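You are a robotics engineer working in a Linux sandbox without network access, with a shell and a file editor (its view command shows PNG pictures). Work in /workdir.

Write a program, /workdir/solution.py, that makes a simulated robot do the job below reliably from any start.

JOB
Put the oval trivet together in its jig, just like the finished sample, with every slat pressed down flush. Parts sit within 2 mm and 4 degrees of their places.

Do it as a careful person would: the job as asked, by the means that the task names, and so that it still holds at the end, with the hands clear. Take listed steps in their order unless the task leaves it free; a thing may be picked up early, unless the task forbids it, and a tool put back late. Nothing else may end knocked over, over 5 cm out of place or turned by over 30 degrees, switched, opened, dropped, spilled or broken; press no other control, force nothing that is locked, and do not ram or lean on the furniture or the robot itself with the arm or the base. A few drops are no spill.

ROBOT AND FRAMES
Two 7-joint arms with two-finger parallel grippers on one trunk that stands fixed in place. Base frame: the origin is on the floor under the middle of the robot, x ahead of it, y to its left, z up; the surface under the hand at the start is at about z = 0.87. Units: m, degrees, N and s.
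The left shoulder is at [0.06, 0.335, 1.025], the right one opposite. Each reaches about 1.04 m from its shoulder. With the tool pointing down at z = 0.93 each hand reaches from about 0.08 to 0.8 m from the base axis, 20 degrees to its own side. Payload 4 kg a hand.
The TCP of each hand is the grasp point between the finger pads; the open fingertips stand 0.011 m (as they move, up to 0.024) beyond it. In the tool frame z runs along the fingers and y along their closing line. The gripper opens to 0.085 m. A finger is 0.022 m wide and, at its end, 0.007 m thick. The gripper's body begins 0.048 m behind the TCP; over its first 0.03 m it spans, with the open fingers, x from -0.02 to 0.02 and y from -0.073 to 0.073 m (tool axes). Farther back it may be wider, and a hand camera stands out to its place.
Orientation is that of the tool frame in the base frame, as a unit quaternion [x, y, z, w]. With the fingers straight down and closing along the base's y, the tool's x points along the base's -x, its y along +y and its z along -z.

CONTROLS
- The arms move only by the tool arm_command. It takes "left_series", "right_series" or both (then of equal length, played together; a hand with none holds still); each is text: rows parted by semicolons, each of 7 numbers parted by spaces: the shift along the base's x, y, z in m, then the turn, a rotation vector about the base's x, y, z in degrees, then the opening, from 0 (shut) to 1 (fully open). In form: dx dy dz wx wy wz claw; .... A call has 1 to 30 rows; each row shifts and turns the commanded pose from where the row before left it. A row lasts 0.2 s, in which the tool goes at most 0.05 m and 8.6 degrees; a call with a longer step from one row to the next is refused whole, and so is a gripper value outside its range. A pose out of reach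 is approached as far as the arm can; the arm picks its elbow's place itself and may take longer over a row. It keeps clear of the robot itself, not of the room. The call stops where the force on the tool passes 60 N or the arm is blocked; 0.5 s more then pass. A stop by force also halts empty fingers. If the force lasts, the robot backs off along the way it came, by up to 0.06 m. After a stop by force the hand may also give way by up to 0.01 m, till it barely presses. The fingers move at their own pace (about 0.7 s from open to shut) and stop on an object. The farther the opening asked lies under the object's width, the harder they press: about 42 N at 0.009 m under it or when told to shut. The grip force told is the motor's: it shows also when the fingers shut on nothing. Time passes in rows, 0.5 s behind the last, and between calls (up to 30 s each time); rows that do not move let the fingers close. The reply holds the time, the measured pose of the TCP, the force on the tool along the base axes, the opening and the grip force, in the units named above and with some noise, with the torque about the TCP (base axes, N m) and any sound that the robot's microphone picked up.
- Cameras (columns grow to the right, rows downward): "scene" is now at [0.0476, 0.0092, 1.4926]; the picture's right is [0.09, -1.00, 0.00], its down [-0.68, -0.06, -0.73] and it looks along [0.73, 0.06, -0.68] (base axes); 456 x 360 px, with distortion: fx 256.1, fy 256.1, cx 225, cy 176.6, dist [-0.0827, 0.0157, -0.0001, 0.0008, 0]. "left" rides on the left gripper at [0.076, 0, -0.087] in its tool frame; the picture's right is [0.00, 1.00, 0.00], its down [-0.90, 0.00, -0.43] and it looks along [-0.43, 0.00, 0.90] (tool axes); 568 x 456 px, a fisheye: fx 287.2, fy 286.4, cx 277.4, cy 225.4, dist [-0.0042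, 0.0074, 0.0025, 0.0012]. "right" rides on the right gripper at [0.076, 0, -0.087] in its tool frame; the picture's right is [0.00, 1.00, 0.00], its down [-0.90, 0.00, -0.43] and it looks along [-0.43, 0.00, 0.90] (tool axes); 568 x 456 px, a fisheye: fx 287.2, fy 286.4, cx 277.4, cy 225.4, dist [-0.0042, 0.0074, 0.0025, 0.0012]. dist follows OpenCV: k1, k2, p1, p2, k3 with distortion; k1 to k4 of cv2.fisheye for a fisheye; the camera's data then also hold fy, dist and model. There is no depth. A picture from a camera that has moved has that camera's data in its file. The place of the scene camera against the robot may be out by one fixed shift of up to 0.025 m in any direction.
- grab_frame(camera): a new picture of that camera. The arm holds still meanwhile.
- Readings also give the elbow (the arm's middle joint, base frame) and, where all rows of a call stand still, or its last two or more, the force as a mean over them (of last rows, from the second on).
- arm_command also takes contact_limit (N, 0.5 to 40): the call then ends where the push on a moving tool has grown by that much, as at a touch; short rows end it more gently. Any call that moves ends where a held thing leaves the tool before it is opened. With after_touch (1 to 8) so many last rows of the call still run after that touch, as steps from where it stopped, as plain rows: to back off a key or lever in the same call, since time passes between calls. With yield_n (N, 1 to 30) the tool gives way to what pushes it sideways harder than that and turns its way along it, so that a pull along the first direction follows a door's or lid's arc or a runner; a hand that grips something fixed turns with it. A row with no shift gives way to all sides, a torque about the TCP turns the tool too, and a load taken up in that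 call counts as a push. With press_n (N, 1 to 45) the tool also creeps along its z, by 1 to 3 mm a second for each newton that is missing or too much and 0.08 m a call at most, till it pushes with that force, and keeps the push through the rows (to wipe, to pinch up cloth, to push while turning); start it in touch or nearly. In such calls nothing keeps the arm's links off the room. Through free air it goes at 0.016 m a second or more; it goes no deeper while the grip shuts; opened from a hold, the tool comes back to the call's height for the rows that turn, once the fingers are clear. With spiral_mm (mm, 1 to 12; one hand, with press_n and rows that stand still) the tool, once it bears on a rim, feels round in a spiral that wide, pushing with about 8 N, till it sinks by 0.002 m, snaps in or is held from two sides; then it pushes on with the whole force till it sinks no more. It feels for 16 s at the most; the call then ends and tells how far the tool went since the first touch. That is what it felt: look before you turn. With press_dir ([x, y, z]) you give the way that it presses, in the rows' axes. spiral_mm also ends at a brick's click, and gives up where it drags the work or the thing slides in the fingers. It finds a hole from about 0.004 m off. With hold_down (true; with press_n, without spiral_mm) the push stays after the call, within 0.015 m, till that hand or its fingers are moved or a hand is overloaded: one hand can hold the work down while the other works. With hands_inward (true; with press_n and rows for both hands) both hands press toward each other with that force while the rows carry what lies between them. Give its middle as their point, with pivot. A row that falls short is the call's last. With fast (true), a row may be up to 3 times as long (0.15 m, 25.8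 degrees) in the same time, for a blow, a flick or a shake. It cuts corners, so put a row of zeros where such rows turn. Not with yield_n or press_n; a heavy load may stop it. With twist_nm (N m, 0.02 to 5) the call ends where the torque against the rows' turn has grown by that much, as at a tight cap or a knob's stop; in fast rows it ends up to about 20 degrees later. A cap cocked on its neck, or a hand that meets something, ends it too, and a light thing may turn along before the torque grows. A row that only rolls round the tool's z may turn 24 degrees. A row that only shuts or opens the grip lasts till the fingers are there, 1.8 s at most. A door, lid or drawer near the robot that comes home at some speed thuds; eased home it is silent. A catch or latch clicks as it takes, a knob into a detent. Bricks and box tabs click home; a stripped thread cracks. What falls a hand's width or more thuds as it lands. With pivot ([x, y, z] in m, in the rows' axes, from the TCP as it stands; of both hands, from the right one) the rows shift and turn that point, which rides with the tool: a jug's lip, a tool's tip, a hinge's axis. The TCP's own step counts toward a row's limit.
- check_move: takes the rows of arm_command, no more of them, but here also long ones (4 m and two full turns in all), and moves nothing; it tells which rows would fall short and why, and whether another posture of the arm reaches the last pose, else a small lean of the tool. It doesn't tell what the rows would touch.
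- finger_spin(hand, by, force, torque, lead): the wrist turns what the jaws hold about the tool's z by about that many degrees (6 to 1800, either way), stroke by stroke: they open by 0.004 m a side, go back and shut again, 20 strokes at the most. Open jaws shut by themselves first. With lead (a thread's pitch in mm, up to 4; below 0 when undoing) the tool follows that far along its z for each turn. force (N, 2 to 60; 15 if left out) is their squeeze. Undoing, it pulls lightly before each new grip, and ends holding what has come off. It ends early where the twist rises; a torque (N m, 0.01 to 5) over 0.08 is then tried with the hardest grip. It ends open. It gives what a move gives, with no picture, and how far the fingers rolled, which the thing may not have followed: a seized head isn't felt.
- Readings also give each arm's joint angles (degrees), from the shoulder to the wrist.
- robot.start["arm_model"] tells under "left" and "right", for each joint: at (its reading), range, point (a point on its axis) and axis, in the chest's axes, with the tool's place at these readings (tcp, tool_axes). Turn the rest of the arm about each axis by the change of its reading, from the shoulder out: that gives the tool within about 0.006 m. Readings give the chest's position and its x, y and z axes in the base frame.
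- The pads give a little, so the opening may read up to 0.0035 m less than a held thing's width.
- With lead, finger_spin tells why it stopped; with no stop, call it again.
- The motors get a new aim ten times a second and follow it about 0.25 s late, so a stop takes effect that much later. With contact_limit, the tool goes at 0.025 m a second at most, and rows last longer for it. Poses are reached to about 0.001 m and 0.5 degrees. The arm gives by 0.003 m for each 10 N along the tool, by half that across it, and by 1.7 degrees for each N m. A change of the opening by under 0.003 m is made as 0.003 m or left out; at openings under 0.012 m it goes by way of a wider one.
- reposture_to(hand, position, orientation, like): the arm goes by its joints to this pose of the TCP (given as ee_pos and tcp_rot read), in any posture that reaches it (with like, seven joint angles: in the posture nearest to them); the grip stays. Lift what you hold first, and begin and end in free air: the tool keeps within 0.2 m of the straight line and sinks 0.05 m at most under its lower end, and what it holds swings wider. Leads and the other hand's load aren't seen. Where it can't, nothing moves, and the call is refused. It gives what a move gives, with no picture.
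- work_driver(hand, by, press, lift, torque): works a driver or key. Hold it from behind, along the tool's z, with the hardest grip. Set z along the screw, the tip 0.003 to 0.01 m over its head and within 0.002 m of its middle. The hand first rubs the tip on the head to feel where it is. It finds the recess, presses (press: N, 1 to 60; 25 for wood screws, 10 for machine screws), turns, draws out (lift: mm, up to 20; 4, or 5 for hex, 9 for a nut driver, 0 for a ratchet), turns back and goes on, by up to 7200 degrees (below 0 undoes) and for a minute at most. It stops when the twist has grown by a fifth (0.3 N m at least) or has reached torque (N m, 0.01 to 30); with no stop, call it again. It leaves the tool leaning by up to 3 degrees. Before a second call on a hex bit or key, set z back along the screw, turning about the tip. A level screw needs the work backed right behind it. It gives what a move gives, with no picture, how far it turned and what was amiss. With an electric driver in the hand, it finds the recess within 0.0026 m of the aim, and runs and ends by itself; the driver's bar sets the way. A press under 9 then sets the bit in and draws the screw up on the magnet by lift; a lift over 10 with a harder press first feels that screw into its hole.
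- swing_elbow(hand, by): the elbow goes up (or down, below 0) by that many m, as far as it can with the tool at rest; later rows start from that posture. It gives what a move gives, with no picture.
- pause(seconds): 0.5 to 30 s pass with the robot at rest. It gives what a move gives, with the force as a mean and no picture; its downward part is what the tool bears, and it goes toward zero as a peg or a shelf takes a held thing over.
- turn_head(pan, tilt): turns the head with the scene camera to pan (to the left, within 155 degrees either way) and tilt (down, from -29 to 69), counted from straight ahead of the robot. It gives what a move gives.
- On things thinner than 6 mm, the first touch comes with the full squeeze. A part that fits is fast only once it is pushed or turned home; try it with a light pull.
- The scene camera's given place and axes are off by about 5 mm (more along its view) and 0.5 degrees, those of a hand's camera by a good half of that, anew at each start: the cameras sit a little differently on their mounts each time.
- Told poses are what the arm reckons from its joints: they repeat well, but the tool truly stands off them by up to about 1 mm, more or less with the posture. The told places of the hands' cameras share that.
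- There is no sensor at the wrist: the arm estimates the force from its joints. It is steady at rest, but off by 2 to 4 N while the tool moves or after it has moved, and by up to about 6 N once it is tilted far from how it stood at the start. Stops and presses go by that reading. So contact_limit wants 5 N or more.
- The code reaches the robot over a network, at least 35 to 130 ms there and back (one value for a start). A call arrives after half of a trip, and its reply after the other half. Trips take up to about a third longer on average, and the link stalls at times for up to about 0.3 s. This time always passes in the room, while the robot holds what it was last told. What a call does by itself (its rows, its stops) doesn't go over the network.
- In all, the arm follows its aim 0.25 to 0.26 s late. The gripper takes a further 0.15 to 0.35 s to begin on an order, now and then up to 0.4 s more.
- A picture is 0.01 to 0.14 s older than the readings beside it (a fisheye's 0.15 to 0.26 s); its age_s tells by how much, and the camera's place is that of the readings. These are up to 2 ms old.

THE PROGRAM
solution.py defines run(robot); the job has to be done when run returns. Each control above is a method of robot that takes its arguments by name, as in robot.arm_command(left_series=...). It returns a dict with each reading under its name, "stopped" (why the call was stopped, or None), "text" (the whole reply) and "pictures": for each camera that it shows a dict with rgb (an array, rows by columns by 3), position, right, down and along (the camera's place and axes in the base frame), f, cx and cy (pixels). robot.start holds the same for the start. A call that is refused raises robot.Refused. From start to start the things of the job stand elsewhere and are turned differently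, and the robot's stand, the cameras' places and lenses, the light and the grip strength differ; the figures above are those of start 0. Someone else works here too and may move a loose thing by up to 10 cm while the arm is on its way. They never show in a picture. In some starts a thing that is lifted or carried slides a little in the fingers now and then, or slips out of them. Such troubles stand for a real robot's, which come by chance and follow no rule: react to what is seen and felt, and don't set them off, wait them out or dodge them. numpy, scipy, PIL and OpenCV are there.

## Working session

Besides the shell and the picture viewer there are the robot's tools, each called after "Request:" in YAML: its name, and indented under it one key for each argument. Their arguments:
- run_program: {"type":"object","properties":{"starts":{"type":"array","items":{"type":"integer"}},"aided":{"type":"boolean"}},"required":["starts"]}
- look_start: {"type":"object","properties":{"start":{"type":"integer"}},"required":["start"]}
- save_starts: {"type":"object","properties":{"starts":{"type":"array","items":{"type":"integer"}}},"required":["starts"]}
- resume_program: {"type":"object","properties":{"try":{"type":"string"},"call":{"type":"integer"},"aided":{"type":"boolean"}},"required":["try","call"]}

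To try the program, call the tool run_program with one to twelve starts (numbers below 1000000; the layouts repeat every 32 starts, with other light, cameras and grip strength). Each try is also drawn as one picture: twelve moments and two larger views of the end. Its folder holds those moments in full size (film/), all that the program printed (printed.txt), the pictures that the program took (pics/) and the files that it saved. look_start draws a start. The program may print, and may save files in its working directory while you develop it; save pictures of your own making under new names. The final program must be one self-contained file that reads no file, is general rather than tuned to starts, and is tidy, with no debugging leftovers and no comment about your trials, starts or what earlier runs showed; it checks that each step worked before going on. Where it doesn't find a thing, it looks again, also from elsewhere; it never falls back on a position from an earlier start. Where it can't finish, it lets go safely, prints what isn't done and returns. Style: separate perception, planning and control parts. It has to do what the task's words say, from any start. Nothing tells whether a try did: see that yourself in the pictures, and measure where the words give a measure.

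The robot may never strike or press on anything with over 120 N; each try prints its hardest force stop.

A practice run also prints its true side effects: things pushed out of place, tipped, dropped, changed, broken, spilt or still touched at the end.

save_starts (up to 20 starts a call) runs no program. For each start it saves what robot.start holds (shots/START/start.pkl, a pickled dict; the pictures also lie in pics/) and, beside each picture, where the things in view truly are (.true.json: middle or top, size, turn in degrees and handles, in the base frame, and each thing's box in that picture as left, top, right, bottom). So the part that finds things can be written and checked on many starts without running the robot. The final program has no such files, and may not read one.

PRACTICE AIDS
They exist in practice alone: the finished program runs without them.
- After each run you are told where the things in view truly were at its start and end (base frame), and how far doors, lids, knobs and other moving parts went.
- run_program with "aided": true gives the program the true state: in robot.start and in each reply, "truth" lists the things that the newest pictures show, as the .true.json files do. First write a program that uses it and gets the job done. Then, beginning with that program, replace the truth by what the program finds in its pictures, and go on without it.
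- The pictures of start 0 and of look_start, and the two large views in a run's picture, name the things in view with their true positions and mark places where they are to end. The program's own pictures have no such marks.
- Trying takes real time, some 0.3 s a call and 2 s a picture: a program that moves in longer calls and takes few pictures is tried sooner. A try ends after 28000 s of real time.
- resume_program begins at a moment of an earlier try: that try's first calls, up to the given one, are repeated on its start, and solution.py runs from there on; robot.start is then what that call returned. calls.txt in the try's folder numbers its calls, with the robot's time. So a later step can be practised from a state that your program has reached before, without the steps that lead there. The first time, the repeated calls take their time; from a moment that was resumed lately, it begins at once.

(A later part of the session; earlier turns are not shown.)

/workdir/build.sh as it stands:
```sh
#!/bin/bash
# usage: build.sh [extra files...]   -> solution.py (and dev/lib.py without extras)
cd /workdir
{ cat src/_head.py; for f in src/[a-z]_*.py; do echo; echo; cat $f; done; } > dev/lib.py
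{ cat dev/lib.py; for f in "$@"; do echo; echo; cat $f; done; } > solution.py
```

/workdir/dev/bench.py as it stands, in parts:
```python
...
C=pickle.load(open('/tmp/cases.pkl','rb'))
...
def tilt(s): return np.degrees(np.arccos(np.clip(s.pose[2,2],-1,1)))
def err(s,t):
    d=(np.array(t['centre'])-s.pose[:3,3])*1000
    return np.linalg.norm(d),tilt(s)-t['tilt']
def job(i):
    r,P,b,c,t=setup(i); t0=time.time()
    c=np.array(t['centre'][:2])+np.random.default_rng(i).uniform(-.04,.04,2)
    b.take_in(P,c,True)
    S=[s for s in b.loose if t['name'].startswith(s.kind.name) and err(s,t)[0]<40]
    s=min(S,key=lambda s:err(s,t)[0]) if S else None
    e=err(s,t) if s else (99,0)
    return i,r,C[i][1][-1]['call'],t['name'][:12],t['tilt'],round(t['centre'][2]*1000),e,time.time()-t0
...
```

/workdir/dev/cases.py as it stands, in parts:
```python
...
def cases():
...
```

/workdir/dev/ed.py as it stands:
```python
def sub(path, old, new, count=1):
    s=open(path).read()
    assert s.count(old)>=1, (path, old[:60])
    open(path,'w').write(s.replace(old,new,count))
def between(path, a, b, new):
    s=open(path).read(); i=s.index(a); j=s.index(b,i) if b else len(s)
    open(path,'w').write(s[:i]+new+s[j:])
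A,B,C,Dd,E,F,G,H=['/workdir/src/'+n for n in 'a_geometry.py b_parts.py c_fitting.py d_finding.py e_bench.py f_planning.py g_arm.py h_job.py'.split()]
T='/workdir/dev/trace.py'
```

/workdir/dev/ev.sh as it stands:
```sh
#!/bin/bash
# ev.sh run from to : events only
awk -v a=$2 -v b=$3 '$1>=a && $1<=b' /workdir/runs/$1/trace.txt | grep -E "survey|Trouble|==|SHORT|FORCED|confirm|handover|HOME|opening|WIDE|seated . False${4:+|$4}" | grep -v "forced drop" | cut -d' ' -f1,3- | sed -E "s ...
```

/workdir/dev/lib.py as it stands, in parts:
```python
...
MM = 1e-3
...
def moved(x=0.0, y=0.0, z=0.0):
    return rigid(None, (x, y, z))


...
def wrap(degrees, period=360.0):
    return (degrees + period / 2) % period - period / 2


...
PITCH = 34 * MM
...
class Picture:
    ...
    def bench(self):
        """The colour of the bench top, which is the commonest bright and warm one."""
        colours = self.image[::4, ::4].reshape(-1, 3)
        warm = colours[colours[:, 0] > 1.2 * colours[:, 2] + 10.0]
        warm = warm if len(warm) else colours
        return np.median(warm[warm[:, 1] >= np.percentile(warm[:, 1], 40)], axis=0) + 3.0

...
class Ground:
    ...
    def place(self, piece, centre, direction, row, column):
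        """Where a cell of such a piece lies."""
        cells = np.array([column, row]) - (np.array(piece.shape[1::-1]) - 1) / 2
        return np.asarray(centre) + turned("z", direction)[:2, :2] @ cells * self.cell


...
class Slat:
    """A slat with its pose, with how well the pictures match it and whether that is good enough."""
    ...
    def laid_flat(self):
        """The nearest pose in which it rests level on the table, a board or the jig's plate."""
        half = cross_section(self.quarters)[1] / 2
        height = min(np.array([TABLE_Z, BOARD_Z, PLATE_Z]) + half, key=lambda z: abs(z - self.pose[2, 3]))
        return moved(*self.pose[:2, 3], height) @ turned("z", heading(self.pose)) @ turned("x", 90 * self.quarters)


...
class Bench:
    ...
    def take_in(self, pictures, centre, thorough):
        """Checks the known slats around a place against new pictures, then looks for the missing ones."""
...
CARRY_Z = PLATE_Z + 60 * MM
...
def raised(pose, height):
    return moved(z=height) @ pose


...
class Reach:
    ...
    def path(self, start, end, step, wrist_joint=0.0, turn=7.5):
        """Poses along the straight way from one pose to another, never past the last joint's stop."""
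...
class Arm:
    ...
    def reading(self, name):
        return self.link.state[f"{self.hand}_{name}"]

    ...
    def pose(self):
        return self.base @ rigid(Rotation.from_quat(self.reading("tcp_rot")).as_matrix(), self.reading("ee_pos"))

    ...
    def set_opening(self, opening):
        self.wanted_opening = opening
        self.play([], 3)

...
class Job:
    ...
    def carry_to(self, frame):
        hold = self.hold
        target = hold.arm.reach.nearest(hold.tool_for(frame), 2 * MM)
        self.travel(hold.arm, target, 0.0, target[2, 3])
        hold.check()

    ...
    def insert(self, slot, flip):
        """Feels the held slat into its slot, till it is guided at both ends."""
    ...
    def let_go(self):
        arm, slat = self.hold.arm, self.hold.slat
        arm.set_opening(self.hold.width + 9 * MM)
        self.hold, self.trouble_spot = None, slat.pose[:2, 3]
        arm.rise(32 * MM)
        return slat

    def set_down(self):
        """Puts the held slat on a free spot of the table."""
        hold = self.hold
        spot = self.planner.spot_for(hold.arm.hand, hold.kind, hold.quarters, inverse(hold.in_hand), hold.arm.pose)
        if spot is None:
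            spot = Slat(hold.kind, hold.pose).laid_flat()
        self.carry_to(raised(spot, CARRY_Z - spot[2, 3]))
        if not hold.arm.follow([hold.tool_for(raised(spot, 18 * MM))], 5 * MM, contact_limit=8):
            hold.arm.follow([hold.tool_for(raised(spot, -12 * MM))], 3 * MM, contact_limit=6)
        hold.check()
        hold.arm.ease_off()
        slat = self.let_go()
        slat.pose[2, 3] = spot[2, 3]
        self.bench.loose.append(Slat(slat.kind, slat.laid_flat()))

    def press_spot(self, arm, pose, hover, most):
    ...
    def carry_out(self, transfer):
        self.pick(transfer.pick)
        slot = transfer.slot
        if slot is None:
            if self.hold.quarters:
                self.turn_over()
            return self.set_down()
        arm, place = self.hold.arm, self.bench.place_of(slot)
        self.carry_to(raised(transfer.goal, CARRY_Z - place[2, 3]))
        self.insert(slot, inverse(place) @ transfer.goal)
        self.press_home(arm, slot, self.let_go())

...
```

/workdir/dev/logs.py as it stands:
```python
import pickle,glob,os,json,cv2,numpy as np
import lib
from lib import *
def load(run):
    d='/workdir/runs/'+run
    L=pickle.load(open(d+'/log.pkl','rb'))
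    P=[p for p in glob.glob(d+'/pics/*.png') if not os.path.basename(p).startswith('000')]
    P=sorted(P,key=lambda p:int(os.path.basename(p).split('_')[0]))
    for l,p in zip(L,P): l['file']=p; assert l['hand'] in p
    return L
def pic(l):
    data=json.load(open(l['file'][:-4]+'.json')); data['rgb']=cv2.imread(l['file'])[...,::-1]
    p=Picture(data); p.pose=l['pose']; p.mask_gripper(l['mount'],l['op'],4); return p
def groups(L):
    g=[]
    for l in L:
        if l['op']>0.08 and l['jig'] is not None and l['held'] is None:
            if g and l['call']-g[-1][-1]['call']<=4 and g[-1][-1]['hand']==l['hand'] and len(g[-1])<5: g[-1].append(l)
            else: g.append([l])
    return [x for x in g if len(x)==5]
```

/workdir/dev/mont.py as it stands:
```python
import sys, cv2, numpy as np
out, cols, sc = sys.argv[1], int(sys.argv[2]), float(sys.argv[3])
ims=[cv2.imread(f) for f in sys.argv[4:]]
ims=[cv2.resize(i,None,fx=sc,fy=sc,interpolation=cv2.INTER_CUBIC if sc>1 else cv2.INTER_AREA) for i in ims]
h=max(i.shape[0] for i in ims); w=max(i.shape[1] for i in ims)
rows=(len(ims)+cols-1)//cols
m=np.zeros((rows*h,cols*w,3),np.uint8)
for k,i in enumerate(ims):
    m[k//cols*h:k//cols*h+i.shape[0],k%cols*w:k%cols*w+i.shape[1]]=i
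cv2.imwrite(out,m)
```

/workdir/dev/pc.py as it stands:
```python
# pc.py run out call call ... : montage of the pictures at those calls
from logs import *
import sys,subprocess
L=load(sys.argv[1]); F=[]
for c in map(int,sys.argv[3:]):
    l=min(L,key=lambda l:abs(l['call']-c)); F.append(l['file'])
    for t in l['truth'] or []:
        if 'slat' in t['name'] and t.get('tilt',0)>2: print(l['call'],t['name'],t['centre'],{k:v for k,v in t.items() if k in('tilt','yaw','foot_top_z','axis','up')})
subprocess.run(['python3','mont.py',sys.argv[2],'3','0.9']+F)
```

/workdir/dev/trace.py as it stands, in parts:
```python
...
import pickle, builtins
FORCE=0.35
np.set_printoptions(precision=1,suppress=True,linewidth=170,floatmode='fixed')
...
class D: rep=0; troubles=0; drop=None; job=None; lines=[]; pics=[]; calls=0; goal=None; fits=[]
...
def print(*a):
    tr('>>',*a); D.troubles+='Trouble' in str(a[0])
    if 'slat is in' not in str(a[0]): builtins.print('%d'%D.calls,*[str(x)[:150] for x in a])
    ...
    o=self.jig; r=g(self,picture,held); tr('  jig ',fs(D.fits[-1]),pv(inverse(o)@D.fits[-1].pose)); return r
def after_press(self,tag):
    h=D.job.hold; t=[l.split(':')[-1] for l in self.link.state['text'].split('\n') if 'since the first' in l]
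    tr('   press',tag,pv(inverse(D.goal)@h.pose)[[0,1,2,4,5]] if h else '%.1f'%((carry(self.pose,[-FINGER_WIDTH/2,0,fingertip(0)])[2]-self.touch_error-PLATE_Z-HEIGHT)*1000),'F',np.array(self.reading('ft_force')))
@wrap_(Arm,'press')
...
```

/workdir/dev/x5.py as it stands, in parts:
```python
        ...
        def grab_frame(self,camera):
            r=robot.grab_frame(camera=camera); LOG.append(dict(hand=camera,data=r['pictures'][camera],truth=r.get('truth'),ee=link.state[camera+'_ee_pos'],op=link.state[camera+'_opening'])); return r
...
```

```bash
cd /workdir/dev; python3 - <<'E'
import sys; sys.path.insert(0,'/workdir/dev')
from ed import *
sub('/workdir/dev/bench.py','''    b.take_in(P,c,True)
''','''    old=list(b.loose); b.take_in(P,c,True)
    T=[u for l in C[i][1] for u in l['truth'] or []]
    for s in b.loose:
        if s not in old and not any(u['name'].startswith(s.kind.name) and err(s,u)[0]<6 for u in T): print('FALSE',i,r,s.kind.name,(s.pose[:3,3]*1000).round(),'%.0f %.0f'%(tilt(s),s.merit),flush=True)
''')
E
mkdir -p /tmp/bn; cp lib.py logs.py bench.py /tmp/bn/; cd /tmp/bn; (OMP_NUM_THREADS=1 nohup python3 bench.py > out.txt 2>&1 &) ; cd /workdir; dev/ev.sh 020_start14 0 2000 | grep -vE "confirm True.*true-est \[-?[01]\S* -?[01]\S* -?[01]\S*\]" | cut -c1-150 | sed -n '3,200p' | grep -v "new \[\] missing" | head -120
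```

```text
86 == short maple left t -17 l 25 r 0 op 26 c 1.2 from [715.3 370.1 891] to 0
124 == long maple left t 17 l 25 r 0 op 26 c 0.9 from [663.3 373.8 891.1] to 1
164 == purpleheart left t 17 l 25 r 0 op 26 c 0.9 from [611.4 377.5 891.1] to 2
206 == long maple left t 17 l 15 r -6 op 26 c 1.1 from [767.2 366.4 891] to 3
219 FORCED DROP carry 6 12
233 survey [625.8 50.4] new ['long maple [660 126 927] h89 q0'] 
233 == long maple left t 17 l 25 r 0 op 26 c 0.1 from [659.7 126.4 926.8] to 3
242 FORCED DROP carry 2 6
258 survey [626 50.1] new ['long maple [610 58 897] h90 q0'] 
258 == long maple right t 17 l 25 r 0 op 26 c 0.9 from [609.8 58.3 896.8] to 3
264 confirm True (0.82 0.82 98) [-0.2 0.2 0.3 -0 0 0.1] true-est [-0.1 -5.5 5.4]
268 SHORT [599.6 67.9 925.2] [3.4 1.3 -4.5 -0.3 0.5 -0.4] slack 149 [28.3, 37.1, -4, 85.3, -20.3, 29.7, 79]
268 !! right arm fell short of its pose.
283 survey [609.8 58.3] new ['long maple [617 58 906] h90 q3'] 
283 == long maple left t -51 l 25 r 0 op 38 c 4.7 from [617.4 58.4 906.3] to [500.2 50.5 876]
292 handover ('0.2', ([380, 100, 950, -35.2, 35.2, -84.9]), 'right', '-17')
318 == long maple right t 17 l 15 r 0 op 26 c 0.6 from [499.6 50.6 882] to 3
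326 FORCED DROP carry 2 7
343 survey [626.4 49.7] new ['long maple [590 50 912] h91 q0'] 
343 == long maple right t -17 l 35 r 0 op 26 c 1 from [589.8 50.2 911.5] to 3
378 == short maple left t 17 l 25 r 0 op 26 c 0.1 from [541.6 331.9 891] to 4
390 FORCED DROP carry 3 11
404 survey [591.9 50.6] new ['short maple [590 208 893] h93 q0'] 
404 == short maple left t 17 l 25 r 0 op 26 c 0.1 from [589.7 207.6 892.8] to 4
407 confirm True (0.75 0.89 166) [-0.1 0.2 -0.2 0.1 -0.1 0.1] true-est [0.3 5.6 4.1]
409 !! left in row 6 (left hand): CONTACT
420 survey [589.7 207.6] new ['short maple [589 208 892] h93 q0'] 
420 == short maple left t 17 l 15 r 0 op 26 c 2.1 from [589.1 207.8 892.3] to 4
425 confirm True (0.79 0.92 164) [-0.1 -0.1 -0.1 -0 -0 -0.1] true-est [0 5.5 4.4]
427 !! left in row 5 (left hand): CONTACT
438 survey [589.1 207.8] new ['short maple [589 208 892] h93 q0'] 
438 == short maple left t -51 l 35 r 0 op 26 c 2.9 from [588.9 207.7 892.3] to 4
442 confirm True (0.78 0.92 167) [-0.2 -0.2 0 0 -0 0] true-est [0.2 5.5 4.2]
446 SHORT [588.1 270.1 913.8] [2.1 0 -4.2 -0.4 0.1 -0.1] slack 72 [-17.6, 45.8, -3.4, 77.9, -39, 76.2, 116.8]
446 !! left arm fell short of its pose.
459 survey [588.9 207.7] new ['short maple [590 205 893] h93 q0'] 
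459 == DRAG short maple left [-3.4 59.9 -0] 4.8
488 survey [586.2 264.8] new ['short maple [585 260 887] h93 q0'] 
488 == short maple left t 51 l 25 r -6 op 26 c 2.9 from [585.4 259.7 887.2] to 4
491 confirm True (0.90 0.95 94) [-0.4 -0 0 -0 -0 -0] true-est [-0.3 4.8 3.2]
493 !! left in row 6 (left hand): CONTACT
506 survey [585.4 259.7] new ['short maple [586 260 887] h93 q0'] 
506 == short maple left t 17 l 45 r 0 op 26 c 3.7 from [585.8 259.7 887.2] to 4
512 confirm True (0.76 0.87 127) [-0 -0.4 -0 0 -0 0.1] true-est [-0.6 5.5 3.5]
514 !! left in row 6 (left hand): CONTACT
526 survey [585.8 259.7] new ['short maple [586 260 887] h93 q0'] 
526 == short maple left t -51 l 52 r 0 op 26 c 4.7 from [585.8 259.5 887.1] to 4
530 confirm True (0.79 0.91 164) [-0 -0.1 0.1 0.1 0 0.1] true-est [-0.5 5.2 3.5]
532 !! left in row 7 (left hand): CONTACT
544 survey [585.8 259.5] new ['short maple [586 260 887] h93 q0'] 
544 == DRAG short maple left [-3.4 59.9 -0] 5.1
573 survey [582.6 319.6] new ['short maple [579 299 885] h92 q1'] 
573 == short maple left t -51 l 35 r 0 op 38 c 6.6 from [579.3 298.6 885.5] to [500.2 50.5 876]
582 handover ('1', ([480, 100, 950, 36.6, -52.2, -100.3]), 'right', '-17')
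583 FORCED DROP carry 6 14
588 HOME left [-132 9 -160 120 14 28 43]
600 survey [480.6 100.2] new ['short maple [532 177 883] h83 q2'] 
600 == short maple right t -51 l 25 r 0 op 19 c 5.2 from [531.7 177.4 883.2] to [450.2 50.6 882]
606 confirm True (0.90 1.00 124) [0.6 -0.1 -0.2 -0 0 -0.1] 
611 handover ('0.2', ([380, -100, 950, 35.2, 35.2, 84.9]), 'left', '-17')
635 == short maple right t -17 l 25 r 0 op 38 c 4.2 from [500.1 49.8 876] to [450.2 50.6 876]
648 handover ('0.7', ([380, -100, 950, 23.4, 33.4, 106.1]), 'left', '-51')
672 == short maple right t 17 l 25 r 0 op 26 c 0.1 from [500 50.4 882] to 4
710 == padauk right t 17 l 35 r 0 op 26 c 0.5 from [665.1 -254.4 891.7] to 5
722 FORCED DROP rise 2 8
736 survey [665.1 -254] new ['padauk [667 -273 891] h175 q3'] 
736 == long walnut left t 17 l 35 r 0 op 26 c 0.3 from [665.6 -128.2 891] to 6
771 == long walnut right t 17 l 25 r 0 op 26 c 0.6 from [624 -338.6 891] to 7
812 == cherry right t 17 l 35 r 0 op 26 c 0.3 from [665.4 -212.6 891] to 8
850 == cherry right t 17 l 25 r 0 op 26 c 0.6 from [665.2 -381 891] to 9
887 == short walnut right t 17 l 35 r 0 op 26 c 0.4 from [788.9 -179.6 891] to 10
923 == short walnut right t -17 l 35 r 18 op 26 c 2.3 from [665.3 -297.6 891] to 11
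932 FORCED DROP rise 3 8
985 survey [460 -99.5] new ['short walnut [628 -0 894] h180 q3'] 
985 == padauk right t -17 l 25 r 0 op 38 c 4.5 from [667.1 -270.3 891.9] to [500.2 50.5 876]
992 SHORT [642.7 -268.5 914.9] [4.3 1.2 -5.3 -0.4 0.4 -0.1] slack 168 [18.4, 29.8, 14.1, 98.2, -3.6, 27.8, -8.7]
992 !! right arm fell short of its pose.
1027 survey [739.6 -399.8] new ['padauk [667 -264 890] h-2 q2'] 
1027 == padauk right t 51 l 15 r 0 op 26 c 6.1 from [666.8 -263.8 889.8] to [500.2 50.5 882]
1030 confirm False (0.58 0.57 158) [-0.1 -0 0.3 0.1 0.1 -0.2] true-est [-0.7 2.2 -0.5]
1030 !! padauk slat is not where it was.
1064 survey [739.6 -399.8] new ['padauk [667 -261 887] h178 q2'] 
1064 == padauk right t -51 l 35 r 0 op 26 c 6.2 from [666.9 -261.3 887.5] to [500.2 50.5 882]
1067 confirm True (0.60 0.71 172) [-0.1 1.8 -0.3 0.1 -0 -0] true-est [0.8 -6.6 -1.9]
1072 opening 0
1072 !! padauk slat is not between the fingers.
1086 survey [666.9 -256.8] new ['padauk [667 -265 891] h6 q1'] 
1086 == padauk right t 51 l 25 r -6 op 38 c 7 from [667.4 -265.1 891.4] to [500.2 50.5 876]
1093 SHORT [711 -264.9 917.2] [2.1 0.7 -2.8 -0.4 0.3 0.1] slack 156 [-5.4, 37.8, -8, 84.7, -14.4, 33.1, 14.4]
1093 !! right arm fell short of its pose.
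1106 survey [667.4 -265.1] new ['padauk [667 -265 886] h7 q0'] 
1106 == DRAG padauk right [-168.6 -21.4 0] 4.7
1123 survey [498.6 -286.4] new ['padauk [535 -261 889] h163 q3'] 
1123 == padauk left t -17 l 25 r 0 op 38 c 5.1 from [534.7 -260.9 889.2] to [500.2 50.5 876]
1131 handover ('0.7', ([380, 100, 950, -23.4, 33.4, -106.1]), 'right', '-51')
1159 == padauk left t 17 l 35 r 0 op 26 c 0.8 from [500.7 50.8 882] to 5
1265 survey [659.8 -279.7] new ['short walnut [586 -316 889] h172 q1'] 
1265 == short walnut right t -17 l 25 r 0 op 38 c 4.5 from [586.5 -315.6 889.4] to [500.2 50.5 876]
1272 handover ('0.7', ([380, -100, 950, 23.4, 33.4, 106.1]), 'left', '-46')
1286 opening 0
1292 !! short walnut slat is not between the fingers.
1308 survey [380.3 -99.4] new ['short walnut [373 -77 882] h84 q0'] 
1308 == short walnut left t -17 l 35 r 0 op 26 c 0.8 from [372.8 -76.9 882] to 11
1316 confirm True (0.83 1.00 76) [-0.9 -0.7 -0.2 0 -0 -0.1] 
1329 held (0.67 1.00 43) WIDE [-0.1 0 -0.1 -0 0 -0.1] true-est [-0.4 -0.4 0.1]
1369 !! short walnut slat does not go into its slot.
1394 == short walnut left t 17 l 35 r 0 op 26 c 0.8 from [500.8 50.5 882] to 11
```

```bash
cd /workdir; awk '$1>=1265 && $1<=1400' runs/020_start14/trace.txt | cut -c1-170 | grep -v "as much as"; grep -l "does not go" runs/0{17,19,20}*/trace.txt | xargs grep -c "does not go"
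```

```text
1265 2570s survey [ 659.8 -279.7] True gone [] new ['short walnut [ 586.0 -316.0  889.0] h172 q1'] missing []
1265 2570s == short walnut right tooth -17 lean 25 roll 0 op 38 cost 4.5 from [ 586.5 -315.6  889.4] to [500.2  50.5 876.0]
1268 2598s   confirm True (0.61 0.51 105) [-0.5  0.0  0.6  0.0  0.1  0.0] true-est [ 0.9  0.7 -1.0]
1272 2605s   handover ('0.7', array([ 380.0, -100.0,  950.0,   23.4,   33.4,  106.1]), 'left', '-46')
1286 2634s   opening 0.0
1287 2635s    STOP stopped in row 1 (right hand): the held thing left the tool; the commanded pose is now the measured one
1292 2647s >> Trouble: the short walnut slat is not between the fingers.
1308 2669s survey [380.3 -99.4] True gone [] new ['short walnut [373.0 -77.0 882.0] h84 q0'] missing []
1308 2669s == short walnut left tooth -17 lean 35 roll 0 op 26 cost 0.8 from [372.8 -76.9 882.0] to 11
1316 2685s   confirm True (0.83 1.00 76) [-0.9 -0.7 -0.2  0.0 -0.0 -0.1] 
1327 2704s   held (0.76 1.00 42)  [ 0.1  0.6 -0.2 -0.0  0.0 -0.3] true-est [-0.6 -0.6  0.4]
1327 2704s   jig  (0.77 0.81 1458) [ 0.1 -0.1  0.4  0.2  0.1  0.1]
1328 2706s   lined [ 0.1 -0.8  0.2  0.1 -0.2 -0.4]
1329 2706s   held (0.67 1.00 43) WIDE [-0.1  0.0 -0.1 -0.0  0.0 -0.1] true-est [-0.4 -0.4  0.1]
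1329 2706s   jig  (0.75 0.78 1413) [-0.2 -0.2  0.4  0.2  0.2  0.1]
1332 2710s   lined [ 0.2  0.3 -0.5  0.2 -0.2 -0.1]
1334 2713s    press 12: [ 1.3  0.5 18.3 -1.3  0.2] F [ 0.1 -0.4 10.5]
1335 2715s    press 24: [ 2.5  0.3 12.5 -1.9  0.2] F [-0.5  1.8 23.9]
1337 2734s    press S2: [ 2.3  0.2 11.7 -1.1 -0.7] F [-2.8 -0.2 10.6]
1338 2736s    press 12: [ 2.2  0.2 11.6 -0.9 -0.2] F [ 0.5 -0.7 12.3]
1339 2738s    press 24: [ 2.5  0.2 11.2 -1.1 -0.2] F [ 0.6  0.5 23.5]
1341 2756s    press S2: [ 2.7  0.1 10.2  0.0 -0.2] F [ 1.4 -0.2  8.7]
1342 2758s    press 12: [ 2.8  0.1 10.1  0.0 -0.1] F [ 1.3 -0.4 12.4]
1343 2760s    press 24: [ 2.9  0.1 10.1 -0.7 -0.2] F [ 0.6  0.9 22.8]
1345 2778s    press S2: [ 3.0  0.6  9.6 -0.3  0.4] F [-2.8  1.3 10.4]
1346 2780s    press 12: [ 3.0  0.6  9.5 -0.3  0.5] F [ 1.8  0.9 12.6]
1347 2782s    press 24: [ 3.1  0.6  9.5 -0.9  0.6] F [ 0.8  1.5 23.5]
1350 2785s   held (0.79 1.00 42)  [-0.9 -0.1  0.5  0.0 -0.0 -0.5] true-est [ 0.7 -0.8  1.7]
1350 2785s   jig  (0.82 0.79 1404) [-0.4 -0.3  0.6  0.0  0.1  0.0]
1351 2787s   lined [-0.1 -0.2 -0.1 -0.0  0.1 -0.3]
1353 2790s    press 12: [ 1.6  0.4 17.4 -1.0 -0.0] F [ 0.8  1.5 10.9]
1354 2792s    press 24: [ 2.6  0.0 11.5 -2.0 -0.2] F [-0.9  1.1 23.2]
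1356 2804s    press S3: [ 0.9  0.3 11.4 -1.7 -0.7] F [ 4.0 -1.5  2.4]
1357 2806s    press 12: [ 1.0  0.2 11.5 -2.0 -0.7] F [ 0.7 -0.3 11.2]
1358 2808s    press 24: [ 1.5  0.1 11.4 -2.9 -0.9] F [-0.2  0.2 23.7]
1360 2825s    press S3: [ 0.3  0.2 10.4 -0.7 -1.1] F [ 4.6 -0.9  1.8]
1361 2827s    press 12: [ 0.4  0.1 10.4 -0.7 -1.1] F [ 1.5  1.0 11.7]
1362 2829s    press 24: [ 0.8  0.2 10.3 -1.4 -1.0] F [ 1.6  2.0 23.1]
1364 2847s    press S3: [-0.5  0.7  9.6  0.9  0.1] F [-2.3 -2.7 11.0]
1365 2849s    press 12: [-0.3  0.7  9.7  0.8 -0.2] F [-0.3 -3.1 13.7]
1366 2851s    press 24: [-0.3  0.6  9.4  1.0 -0.3] F [-0.3 -1.4 23.9]
1369 2855s >> Trouble: the short walnut slat does not go into its slot.
1394 2896s   jig  (0.77 0.79 1793) [0.3 0.5 0.3 0.0 0.0 0.1]
1394 2896s   seated 0 True (0.88 0.77 581) [-0.8  0.6  0.3]
1394 2896s   seated 1 True (0.79 0.63 1063) [-0.9 -0.0  1.2]
1394 2896s   seated 2 True (0.80 0.68 1092) [-0.1 -0.1  1.2]
1394 2896s   seated 3 True (0.76 0.56 770) [-1.0  0.1  2.0]
1394 2896s   seated 4 True (0.76 0.61 483) [-1.3  1.0  2.3]
1394 2896s   seated 6 True (0.81 0.85 618) [0.1 0.1 1.2]
1394 2896s   seated 7 True (0.83 0.87 610) [0.1 0.4 2.1]
1394 2896s   seated 8 True (0.82 0.75 692) [0.0 0.7 1.3]
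1394 2896s   seated 9 True (0.77 0.85 662) [0.0 0.1 2.0]
1394 2896s   seated 10 True (0.81 0.81 527) [ 0.2 -0.2  0.8]
1394 2896s   seated 5 True (0.85 0.87 775) [0.0 0.3 2.0]
1394 2896s == short walnut left tooth 17 lean 35 roll 0 op 26 cost 0.8 from [500.8  50.5 882.0] to 11
1398 2904s   confirm True (0.99 1.00 76) [-0.7  1.0 -0.0 -0.0 -0.0  0.8] true-est [0.1 0.8 0.0]
runs/017_start6/trace.txt:2
runs/020_start1/trace.txt:2
runs/020_start14/trace.txt:1
```

```bash
cd /workdir/dev; cat > tt.py <<'E'
from logs import *
import sys
L=load(sys.argv[1]); c=int(sys.argv[2]); l=min((l for l in L if l['truth']),key=lambda l:abs(l['call']-c)); print(l['call'])
for t in l['truth']:
    if 'slat' in t['name'] or 'jig' in t['name']: print(t['name'][:14],t['centre'],t.get('yaw'),t.get('tilt'),t.get('foot_top_z'))
E
python3 tt.py 020_start14 1350; for r in 019_start14 019_start5 019_start7; do grep -A14 "to 11$" ../runs/$r/trace.txt | grep -E "==|press" | cut -c1-110; done; python3 pc.py 020_start14 /tmp/m.png 1329 1350
```

```text
1350
short maple tr [0.592, 0.05, 0.902] 90.0 3 [0.89, 0.914]
purpleheart tr [0.66, 0.05, 0.902] 90.0 0 [0.89, 0.914]
long maple tri [0.694, 0.05, 0.902] 90.0 1 [0.89, 0.915]
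short maple tr [0.728, 0.05, 0.902] 90.0 0 [0.89, 0.914]
long maple tri [0.626, 0.05, 0.902] -90.0 0 [0.89, 0.915]
long walnut tr [0.66, 0.016, 0.902] 0.0 0 [0.89, 0.914]
short walnut t [0.66, -0.052, 0.902] -180.0 0 [0.89, 0.915]
cherry trivet  [0.66, -0.018, 0.903] 0.0 1 [0.89, 0.916]
padauk trivet  [0.66, 0.05, 0.902] 180.0 0 [0.89, 0.914]
short walnut t [0.66, 0.152, 0.932] -180.0 180 [0.92, 0.944]
long walnut tr [0.66, 0.084, 0.902] 0.0 0 [0.89, 0.914]
cherry trivet  [0.66, 0.118, 0.903] 0.0 1 [0.89, 0.916]
trivet jig [0.66, 0.05, 0.884] -90.0 0 [0.87, 0.899]
516 887s == short walnut right tooth 17 lean 35 roll 0 op 26 cost 0.6 from [ 665.3 -296.9  891.0] to 11
531 911s    press 12: [ 1.4  0.3 13.2 -0.9  0.2] F [-2.1 -1.2  8.7]
532 913s    press 24: [ 1.6  0.4  1.6 -1.6  0.4] F [-2.1 -0.5 14.6]
539 925s    press 9: 1.3 F [-2.0 -0.2  7.9]
540 927s    press 18: 0.9 F [-1.4 -1.1 17.6]
545 935s    press 9: 0.1 F [-2.3  0.7  8.5]
546 937s    press 18: 0.0 F [-2.9  0.3 17.3]
551 945s    press 9: 0.3 F [-1.7  1.3  7.2]
480 908s == short walnut right tooth 17 lean 25 roll 0 op 26 cost 0.6 from [ 614.8 -397.3  891.8] to 11
494 932s    press 12: [ 1.9  0.3 10.9 -0.1 -0.1] F [-0.7 -1.4  9.2]
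495 934s    press 24: [ 1.8  0.4 10.1 -0.9 -0.0] F [-3.2 -2.0 22.8]
497 952s    press S2: [ 1.0  0.0  4.6  0.9 -0.2] F [0.7 1.7 8.2]
498 954s    press 12: [ 1.0  0.1  4.4  1.2 -0.3] F [ 0.6  1.3 12.0]
499 956s    press 24: [ 1.2  0.1  2.3  0.3 -0.3] F [-2.9 -1.5 23.0]
506 967s    press 9: -0.3 F [-3.0 -1.2  9.6]
520 972s == short walnut right tooth 17 lean 25 roll 0 op 26 cost 0.6 from [ 615.6 -396.9  891.9] to 11
536 997s    press 12: [ 0.5 -0.1 18.0 -0.0  0.1] F [-2.1 -3.0 11.5]
537 999s    press 24: [ 1.5  0.5  8.4 -0.9 -0.2] F [-3.5 -2.3 21.3]
539 1017s    press S2: [ 1.8 -0.1  4.3 -2.2  0.1] F [3.8 3.5 9.3]
540 1019s    press 12: [ 1.8 -0.0  4.1 -2.3 -0.2] F [ 0.1  2.0 12.3]
541 1021s    press 24: [ 1.9  0.1  3.8 -2.5 -0.4] F [-2.5  0.6 23.7]
547 1030s    press 9: 3.3 F [-3.1 -0.5  8.4]
1329 short maple trivet slat [0.593, 0.05, 0.902] {'yaw': 90.0, 'tilt': 3, 'foot_top_z': [0.89, 0.914]}
1329 short walnut trivet slat [0.66, 0.151, 0.934] {'yaw': 180.0, 'tilt': 180, 'foot_top_z': [0.922, 0.946]}
1350 short maple trivet slat [0.592, 0.05, 0.902] {'yaw': 90.0, 'tilt': 3, 'foot_top_z': [0.89, 0.914]}
1350 short walnut trivet slat [0.66, 0.152, 0.932] {'yaw': -180.0, 'tilt': 180, 'foot_top_z': [0.92, 0.944]}
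```

View /tmp/m.png

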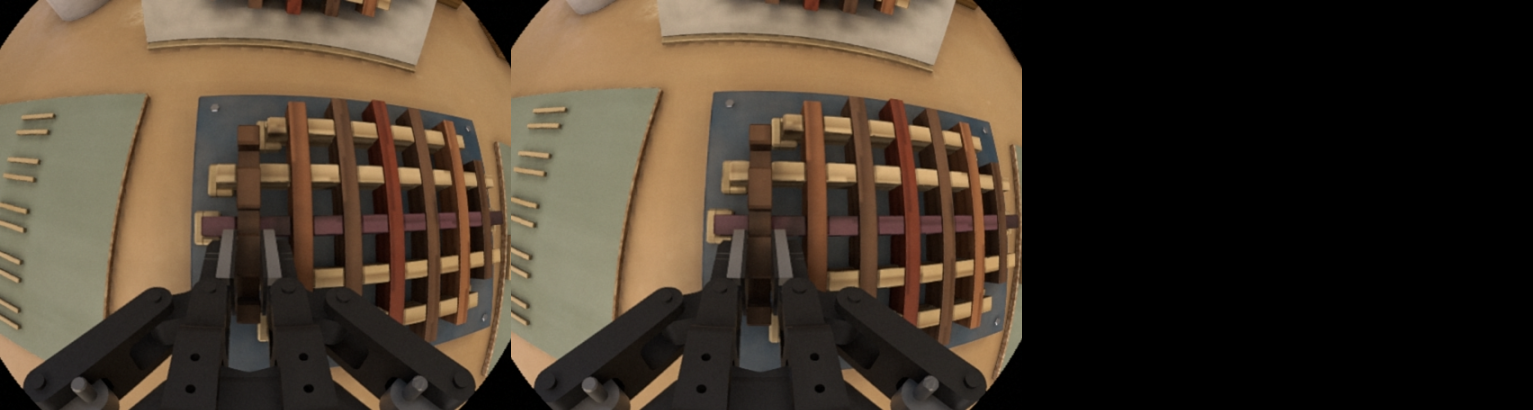

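```bash
cd /workdir/dev; cat > fin.py <<'E'
from logs import *
import sys
for run in sorted(os.listdir('/workdir/runs')):
    if not any(run.startswith(a) for a in sys.argv[1:]): continue
    try: L=pickle.load(open('/workdir/runs/%s/log.pkl'%run,'rb'))
    except Exception: continue
    l=[l for l in L if l['truth']][-1]
    T=[t for t in l['truth'] if 'slat' in t['name'] and abs(t['centre'][2]-.902)<.004]
    T.sort(key=lambda t:(abs(wrap(t['yaw'],180))<45,t['centre'][0] if abs(wrap(t['yaw'],180))>45 else t['centre'][1]))
    print(run,len(l['filled']),[t['tilt'] for t in T])
E
python3 fin.py 017 019 020
```

```text
017_start0 12 [3, 1, 0, 1, 1, 1, 2, 1, 0, 0, 0, 0]
017_start1 12 [1, 2, 1, 1, 0, 0, 0, 0, 0, 0, 0, 0]
017_start10 12 [2, 2, 1, 0, 0, 0, 0, 0, 0, 0, 0, 0]
017_start11 12 [1, 4, 0, 0, 1, 1, 0, 0, 0, 0, 0, 0]
017_start12 12 [3, 2, 0, 0, 0, 0, 1, 1, 1, 0, 0, 0]
017_start2 12 [2, 2, 1, 0, 1, 1, 0, 0, 0, 0, 0, 0]
017_start3 12 [1, 0, 0, 1, 0, 1, 0, 0, 0, 0, 0, 0]
017_start6 5 [55, 1, 1, 4]
017_start8 12 [1, 2, 0, 0, 3, 1, 0, 0, 0, 0, 0, 0]
017_start9 12 [3, 2, 0, 0, 1, 0, 0, 0, 0, 0, 0, 0]
019_start13 12 [3, 2, 0, 0, 0, 1, 0, 0, 0, 0, 0, 0]
019_start14 12 [2, 2, 0, 1, 1, 1, 0, 0, 0, 0, 0, 0]
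019_start15 12 [3, 1, 1, 1, 0, 1, 0, 0, 0, 0, 0, 0]
019_start36 12 [3, 1, 0, 1, 0, 1, 0, 0, 0, 0, 0, 1]
019_start40 12 [4, 2, 0, 0, 1, 2, 0, 0, 0, 0, 0, 0]
019_start44 12 [2, 2, 0, 0, 1, 0, 0, 0, 0, 0, 0, 0]
019_start5 12 [1, 2, 0, 0, 1, 1, 0, 0, 0, 0, 0, 0]
019_start6 4 [180, 0, 0, 0, 0]
019_start7 12 [1, 3, 0, 0, 2, 1, 0, 0, 0, 0, 0, 0]
020_start1 12 [0, 0, 1, 0, 1, 0, 0, 0, 0, 0, 0, 0]
020_start10 12 [1, 3, 0, 0, 1, 0, 0, 0, 0, 0, 0, 0]
020_start13 4 [11, 0, 0, 0, 0, 48]
020_start14 11 [2, 1, 1, 2, 0, 0, 0, 0, 0, 1, 0]
020_start2 12 [1, 3, 2, 1, 1, 0, 0, 0, 0, 0, 0, 0]
020_start5 12 [3, 1, 0, 1, 1, 1, 0, 0, 0, 0, 0, 0]
020_start6 9 [0, 3, 0, 0, 0, 0, 0, 0, 0]
020_start7 12 [2, 2, 1, 2, 2, 1, 0, 0, 0, 1, 1, 0]
```

```bash
cd /workdir/dev; cat > hist.py <<'E'
from logs import *
import sys
for run in sys.argv[1:]:
    L=pickle.load(open('/workdir/runs/%s/log.pkl'%run,'rb')); last=None; out=[]
    for l in L:
        if not l['truth'] or l['jig'] is None: continue
        row=['.']*5
        for t in l['truth']:
            d=np.array(t['centre'])-l['jig'][:3,3]
            if 'slat' in t['name'] and abs(d[2]-.012)<.003 and abs(d[1])<.004 and abs(wrap(t['yaw'],180))>80: row[int(round(d[0]/.034))+2]=str(t['tilt'])
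        row=''.join(row)
        if row!=last and (last is None or row.count('.')<=last.count('.')): out.append('%d/%d:%s'%(l['call'],len(l['filled']),row)); last=row
    print(run,' '.join(out))
E
python3 hist.py 019_start40 017_start11 019_start13 019_start15 019_start36 019_start7 017_start9 017_start12 019_start5 017_start3 017_start0; cat /tmp/bn/out.txt
```

```text
019_start40 72/0:..... 138/1:....0 170/2:...00 199/3:..000 230/4:.0000 279/5:00000 331/6:01230 362/7:30010 396/8:20000 426/9:30001 462/10:41002 499/11:43001 539/12:42001
017_start11 65/0:..... 194/1:....0 226/2:...00 257/3:..000 394/4:0.000 475/5:00000 540/6:01000 642/7:11102 658/7:11002 710/8:12111 745/9:13110 779/10:21102 864/11:22001 901/12:14001
019_start13 66/0:..... 132/1:....0 174/2:...00 208/3:..000 241/4:.0000 275/5:00000 309/6:10000 342/7:20000 484/11:31000 529/12:32000
019_start15 65/0:..... 125/1:....0 164/2:...00 198/3:..000 234/4:.0000 267/5:00000 304/6:10001 342/7:20010 379/8:00012 411/9:20000 465/10:30001 496/11:30100 547/12:31110
019_start36 66/0:..... 127/1:....0 167/2:...00 204/3:..000 234/4:.0000 267/5:00000 307/6:10001 353/7:10002 395/8:20001 433/9:31000 471/10:30000 513/11:40010 554/12:31010
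019_start7 67/0:..... 133/1:....0 171/2:...00 214/3:..000 254/4:.0000 287/5:00000 340/6:12000 372/7:23001 408/8:21001 446/9:13101 486/10:12003 523/11:12123 566/12:13002
017_start9 65/0:..... 124/1:....0 160/2:...00 199/3:..000 263/4:.0000 293/5:00000 326/6:10000 399/8:20100 429/9:30001 465/10:40002 502/11:31102 552/12:32001
017_start12 65/0:..... 126/1:...1. 162/2:..01. 196/3:.001. 236/4:0001. 367/5:00010 410/6:10001 502/8:10000 539/9:30000 584/10:40010 619/11:31000 688/12:32000
019_start5 65/0:..... 122/1:....0 170/2:...00 202/3:..000 238/4:.0000 270/5:00000 309/6:00001 341/7:22000 374/8:22020 408/9:11010 443/10:12002 483/11:13022 517/12:12001
017_start3 65/0:..... 148/1:....0 179/2:...00 212/3:..000 253/4:.0000 286/5:00000 321/6:10000 358/7:21000 396/8:01000 427/9:11000 463/10:12001 505/11:13000 599/12:10010
017_start0 65/0:..... 156/1:....0 227/2:...00 264/3:..000 370/4:.0000 543/5:00000 583/6:10000 637/7:13021 707/8:13001 748/9:22001 780/10:32021 849/11:22120 942/12:31011
```

```bash
cd /workdir
python3 - <<'E'
import sys; sys.path.insert(0,'/workdir/dev')
from ed import *
sub(H,"arm.set_opening(self.hold.width + 9 * MM)","arm.set_opening(max(self.hold.width, arm.opening) + 9 * MM)")
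sub(H,'''        self.bench.loose.append(Slat(slat.kind, slat.laid_flat()))
''','''        return Slat(slat.kind, slat.laid_flat())
''')
sub(H,'''            return self.set_down()
''','''            self.bench.loose.append(self.set_down())
            return
''')
sub(H,'''        self.carry_to(raised(transfer.goal, CARRY_Z - place[2, 3]))
''','''        out_of_mesh = moved(x=-PITCH / 2 * slot.kind.upper)
        self.carry_to(out_of_mesh @ raised(transfer.goal, CARRY_Z - place[2, 3]))
''')
sub(T,"FORCE=0.35","FORCE=0.0\nTILTS=True")
sub(T,'''def after_press(self,tag):
''','''def tilts():
    if not TILTS or len(D.job.bench.filled)<5: return ''
    row=['.']*5
    for t in D.link.robot.grab_frame(camera='scene').get('truth') or []:
        d=np.array(t['centre'])-D.job.bench.jig[:3,3]
        if 'slat' in t['name'] and abs(d[2]-.012)<.003 and abs(d[1])<.004 and abs(wrap(t['yaw'],180))>80: row[int(round(d[0]/.034))+2]=str(t['tilt'])
        if 'slat' in t['name'] and abs(d[0])<.004 and abs(wrap(t['yaw'],180))<8 and 0.0128<d[2]<.04: row.append(' u%.0f/%d'%(d[2]*1000-12,t['tilt']))
    D.calls+=1
    return ''.join(row)
def after_press(self,tag):
''')
sub(T,"'F',np.array(self.reading('ft_force')))","'F',np.array(self.reading('ft_force')),tilts())")
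sub('/workdir/dev/logs.py',"if not os.path.basename(p).startswith('000')]","if not os.path.basename(p).startswith('000') and 'scene' not in os.path.basename(p)]")
E
./build.sh dev/trace.py; python3 -c "import solution"; cat /tmp/bn/out.txt
```

```text
(no output)
```

Request:
run_program:
  starts: [40,11]
  aided: true

```text
start 40: the program ran to its end; ended at 1371 s after 863 calls; force stops 0; side effects: none; picture: runs/022_start40/film.png
truly, at the start (base frame, m): short maple trivet slat middle [0.439, 0.214, 0.891], turned 18.0 degrees; purpleheart trivet slat middle [0.501, 0.401, 0.891], turned -93.0 degrees; long maple trivet slat middle [0.571, 0.314, 0.891], turned -89.0 degrees; short maple trivet slat middle [0.611, 0.253, 0.891], turned -78.0 degrees; long maple trivet slat middle [0.674, 0.315, 0.891], turned -89.0 degrees; long walnut trivet slat middle [0.565, -0.179, 0.891], turned 0.0 degrees; short walnut trivet slat middle [0.565, -0.221, 0.891], turned 0.0 degrees; cherry trivet slat middle [0.565, -0.263, 0.891], turned 0.0 degrees; padauk trivet slat middle [0.698, -0.27, 0.891], turned -99.0 degrees; short walnut trivet slat middle [0.565, -0.347, 0.891], turned 0.0 degrees; long walnut trivet slat middle [0.565, -0.389, 0.891], turned 0.0 degrees; cherry trivet slat middle [0.565, -0.431, 0.891], turned 0.0 degrees; trivet jig middle [0.56, 0.0, 0.884], turned -90.0 degrees; second trivet parts board middle [0.565, -0.305, 0.877], turned -90.0 degrees; first trivet parts board middle [0.571, 0.314, 0.877], turned -89.0 degrees
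truly, at the end (base frame, m): short maple trivet slat middle [0.628, 0.0, 0.902], turned -90.0 degrees; purpleheart trivet slat middle [0.56, 0.0, 0.902], turned -90.0 degrees; long maple trivet slat middle [0.526, 0.0, 0.902], turned -90.0 degrees; short maple trivet slat middle [0.492, 0.0, 0.902], turned -90.0 degrees; long maple trivet slat middle [0.594, 0.0, 0.902], turned -90.0 degrees; long walnut trivet slat middle [0.56, -0.034, 0.902], turned 0.0 degrees; short walnut trivet slat middle [0.56, -0.102, 0.902], turned 0.0 degrees; cherry trivet slat middle [0.56, -0.068, 0.902], turned 0.0 degrees; padauk trivet slat middle [0.56, 0.0, 0.902], turned 180.0 degrees; short walnut trivet slat middle [0.56, 0.102, 0.902], turned 0.0 degrees; long walnut trivet slat middle [0.56, 0.034, 0.902], turned 0.0 degrees; cherry trivet slat middle [0.56, 0.068, 0.902], turned 0.0 degrees; wooden mallet middle [0.598, -0.51, 0.89], turned -88.0 degrees; first trivet parts board middle [0.571, 0.314, 0.877], turned -89.0 degrees; second trivet parts board middle [0.565, -0.304, 0.877], turned -90.0 degrees; glue bottle middle [0.77, 0.65, 0.959], turned -70.0 degrees
truly, parts that move: standing dowel slides from 0 (shut) to 21 (open) mm: 0 at the start, 0 to 0 on the way, 0 at the end
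key (0.362, -0.136) 0.0
218 Trouble: the left arm was stopped: stopped in row 5 (left hand): the held thing left the tool; the commanded pose is now the measured one.
240 Trouble: the left arm was stopped: stopped in row 5 (left hand): the held thing left the tool; the commanded pose is now the measured one.
331 Trouble: the left arm was stopped: stopped in row 5 (left hand): the held thing left the tool; the commanded pose is now the measured one.
860 The trivet is together.
repostures 52
tops [0, 0, 0, 0, 0, 0, 0, 0, 0, 0, 0]

start 11: the program ran to its end; ended at 1164 s after 740 calls; force stops 0; side effects: none; picture: runs/022_start11/film.png
truly, at the start (base frame, m): short maple trivet slat middle [0.476, 0.321, 0.891], turned 47.0 degrees; purpleheart trivet slat middle [0.563, 0.255, 0.891], turned -90.0 degrees; long maple trivet slat middle [0.615, 0.255, 0.891], turned -90.0 degrees; short maple trivet slat middle [0.667, 0.255, 0.891], turned -90.0 degrees; long maple trivet slat middle [0.719, 0.255, 0.891], turned -90.0 degrees; long walnut trivet slat middle [0.615, -0.229, 0.891], turned 0.0 degrees; short walnut trivet slat middle [0.615, -0.271, 0.891], turned 0.0 degrees; cherry trivet slat middle [0.75, -0.261, 0.891], turned 87.0 degrees; padauk trivet slat middle [0.615, -0.355, 0.891], turned 0.0 degrees; short walnut trivet slat middle [0.491, -0.297, 0.891], turned -92.0 degrees; long walnut trivet slat middle [0.615, -0.439, 0.891], turned 0.0 degrees; cherry trivet slat middle [0.615, -0.481, 0.891], turned 0.0 degrees; first trivet parts board middle [0.615, 0.255, 0.877], turned -90.0 degrees; trivet jig middle [0.61, -0.05, 0.884], turned -90.0 degrees; second trivet parts board middle [0.615, -0.355, 0.877], turned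 -90.0 degrees
truly, at the end (base frame, m): short maple trivet slat middle [0.678, -0.05, 0.902], turned -90.0 degrees; purpleheart trivet slat middle [0.61, -0.05, 0.902], turned -90.0 degrees; long maple trivet slat middle [0.576, -0.05, 0.902], turned 90.0 degrees; short maple trivet slat middle [0.542, -0.05, 0.902], turned -90.0 degrees; long maple trivet slat middle [0.644, -0.05, 0.902], turned -90.0 degrees; long walnut trivet slat middle [0.61, -0.084, 0.902], turned 0.0 degrees; short walnut trivet slat middle [0.61, -0.152, 0.902], turned 0.0 degrees; cherry trivet slat middle [0.61, 0.018, 0.902], turned 0.0 degrees; padauk trivet slat middle [0.61, -0.05, 0.902], turned 0.0 degrees; short walnut trivet slat middle [0.61, 0.052, 0.902], turned 180.0 degrees; long walnut trivet slat middle [0.61, -0.016, 0.902], turned 0.0 degrees; cherry trivet slat middle [0.61, -0.118, 0.902], turned 0.0 degrees; second trivet parts board middle [0.615, -0.355, 0.877], turned -90.0 degrees; wooden mallet middle [0.648, -0.56, 0.89], turned -88.0 degrees; first trivet parts board middle [0.615, 0.255, 0.877], turned -90.0 degrees; glue bottle middle [0.82, 0.6, 0.959], turned -70.0 degrees
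truly, parts that move: standing dowel slides from 0 (shut) to 21 (open) mm: 0 at the start, 0 to 0 on the way, 0 at the end; standing screw slides from 0 (shut) to 20 (open) mm: 0 at the start, 0 to 0 on the way, 0 at the end
key (0.411, -0.194) 0.0
737 The trivet is together.
repostures 49
tops [0, 0, 0, 0, 0, 0, 0, 0, 0, 0, 0]
```

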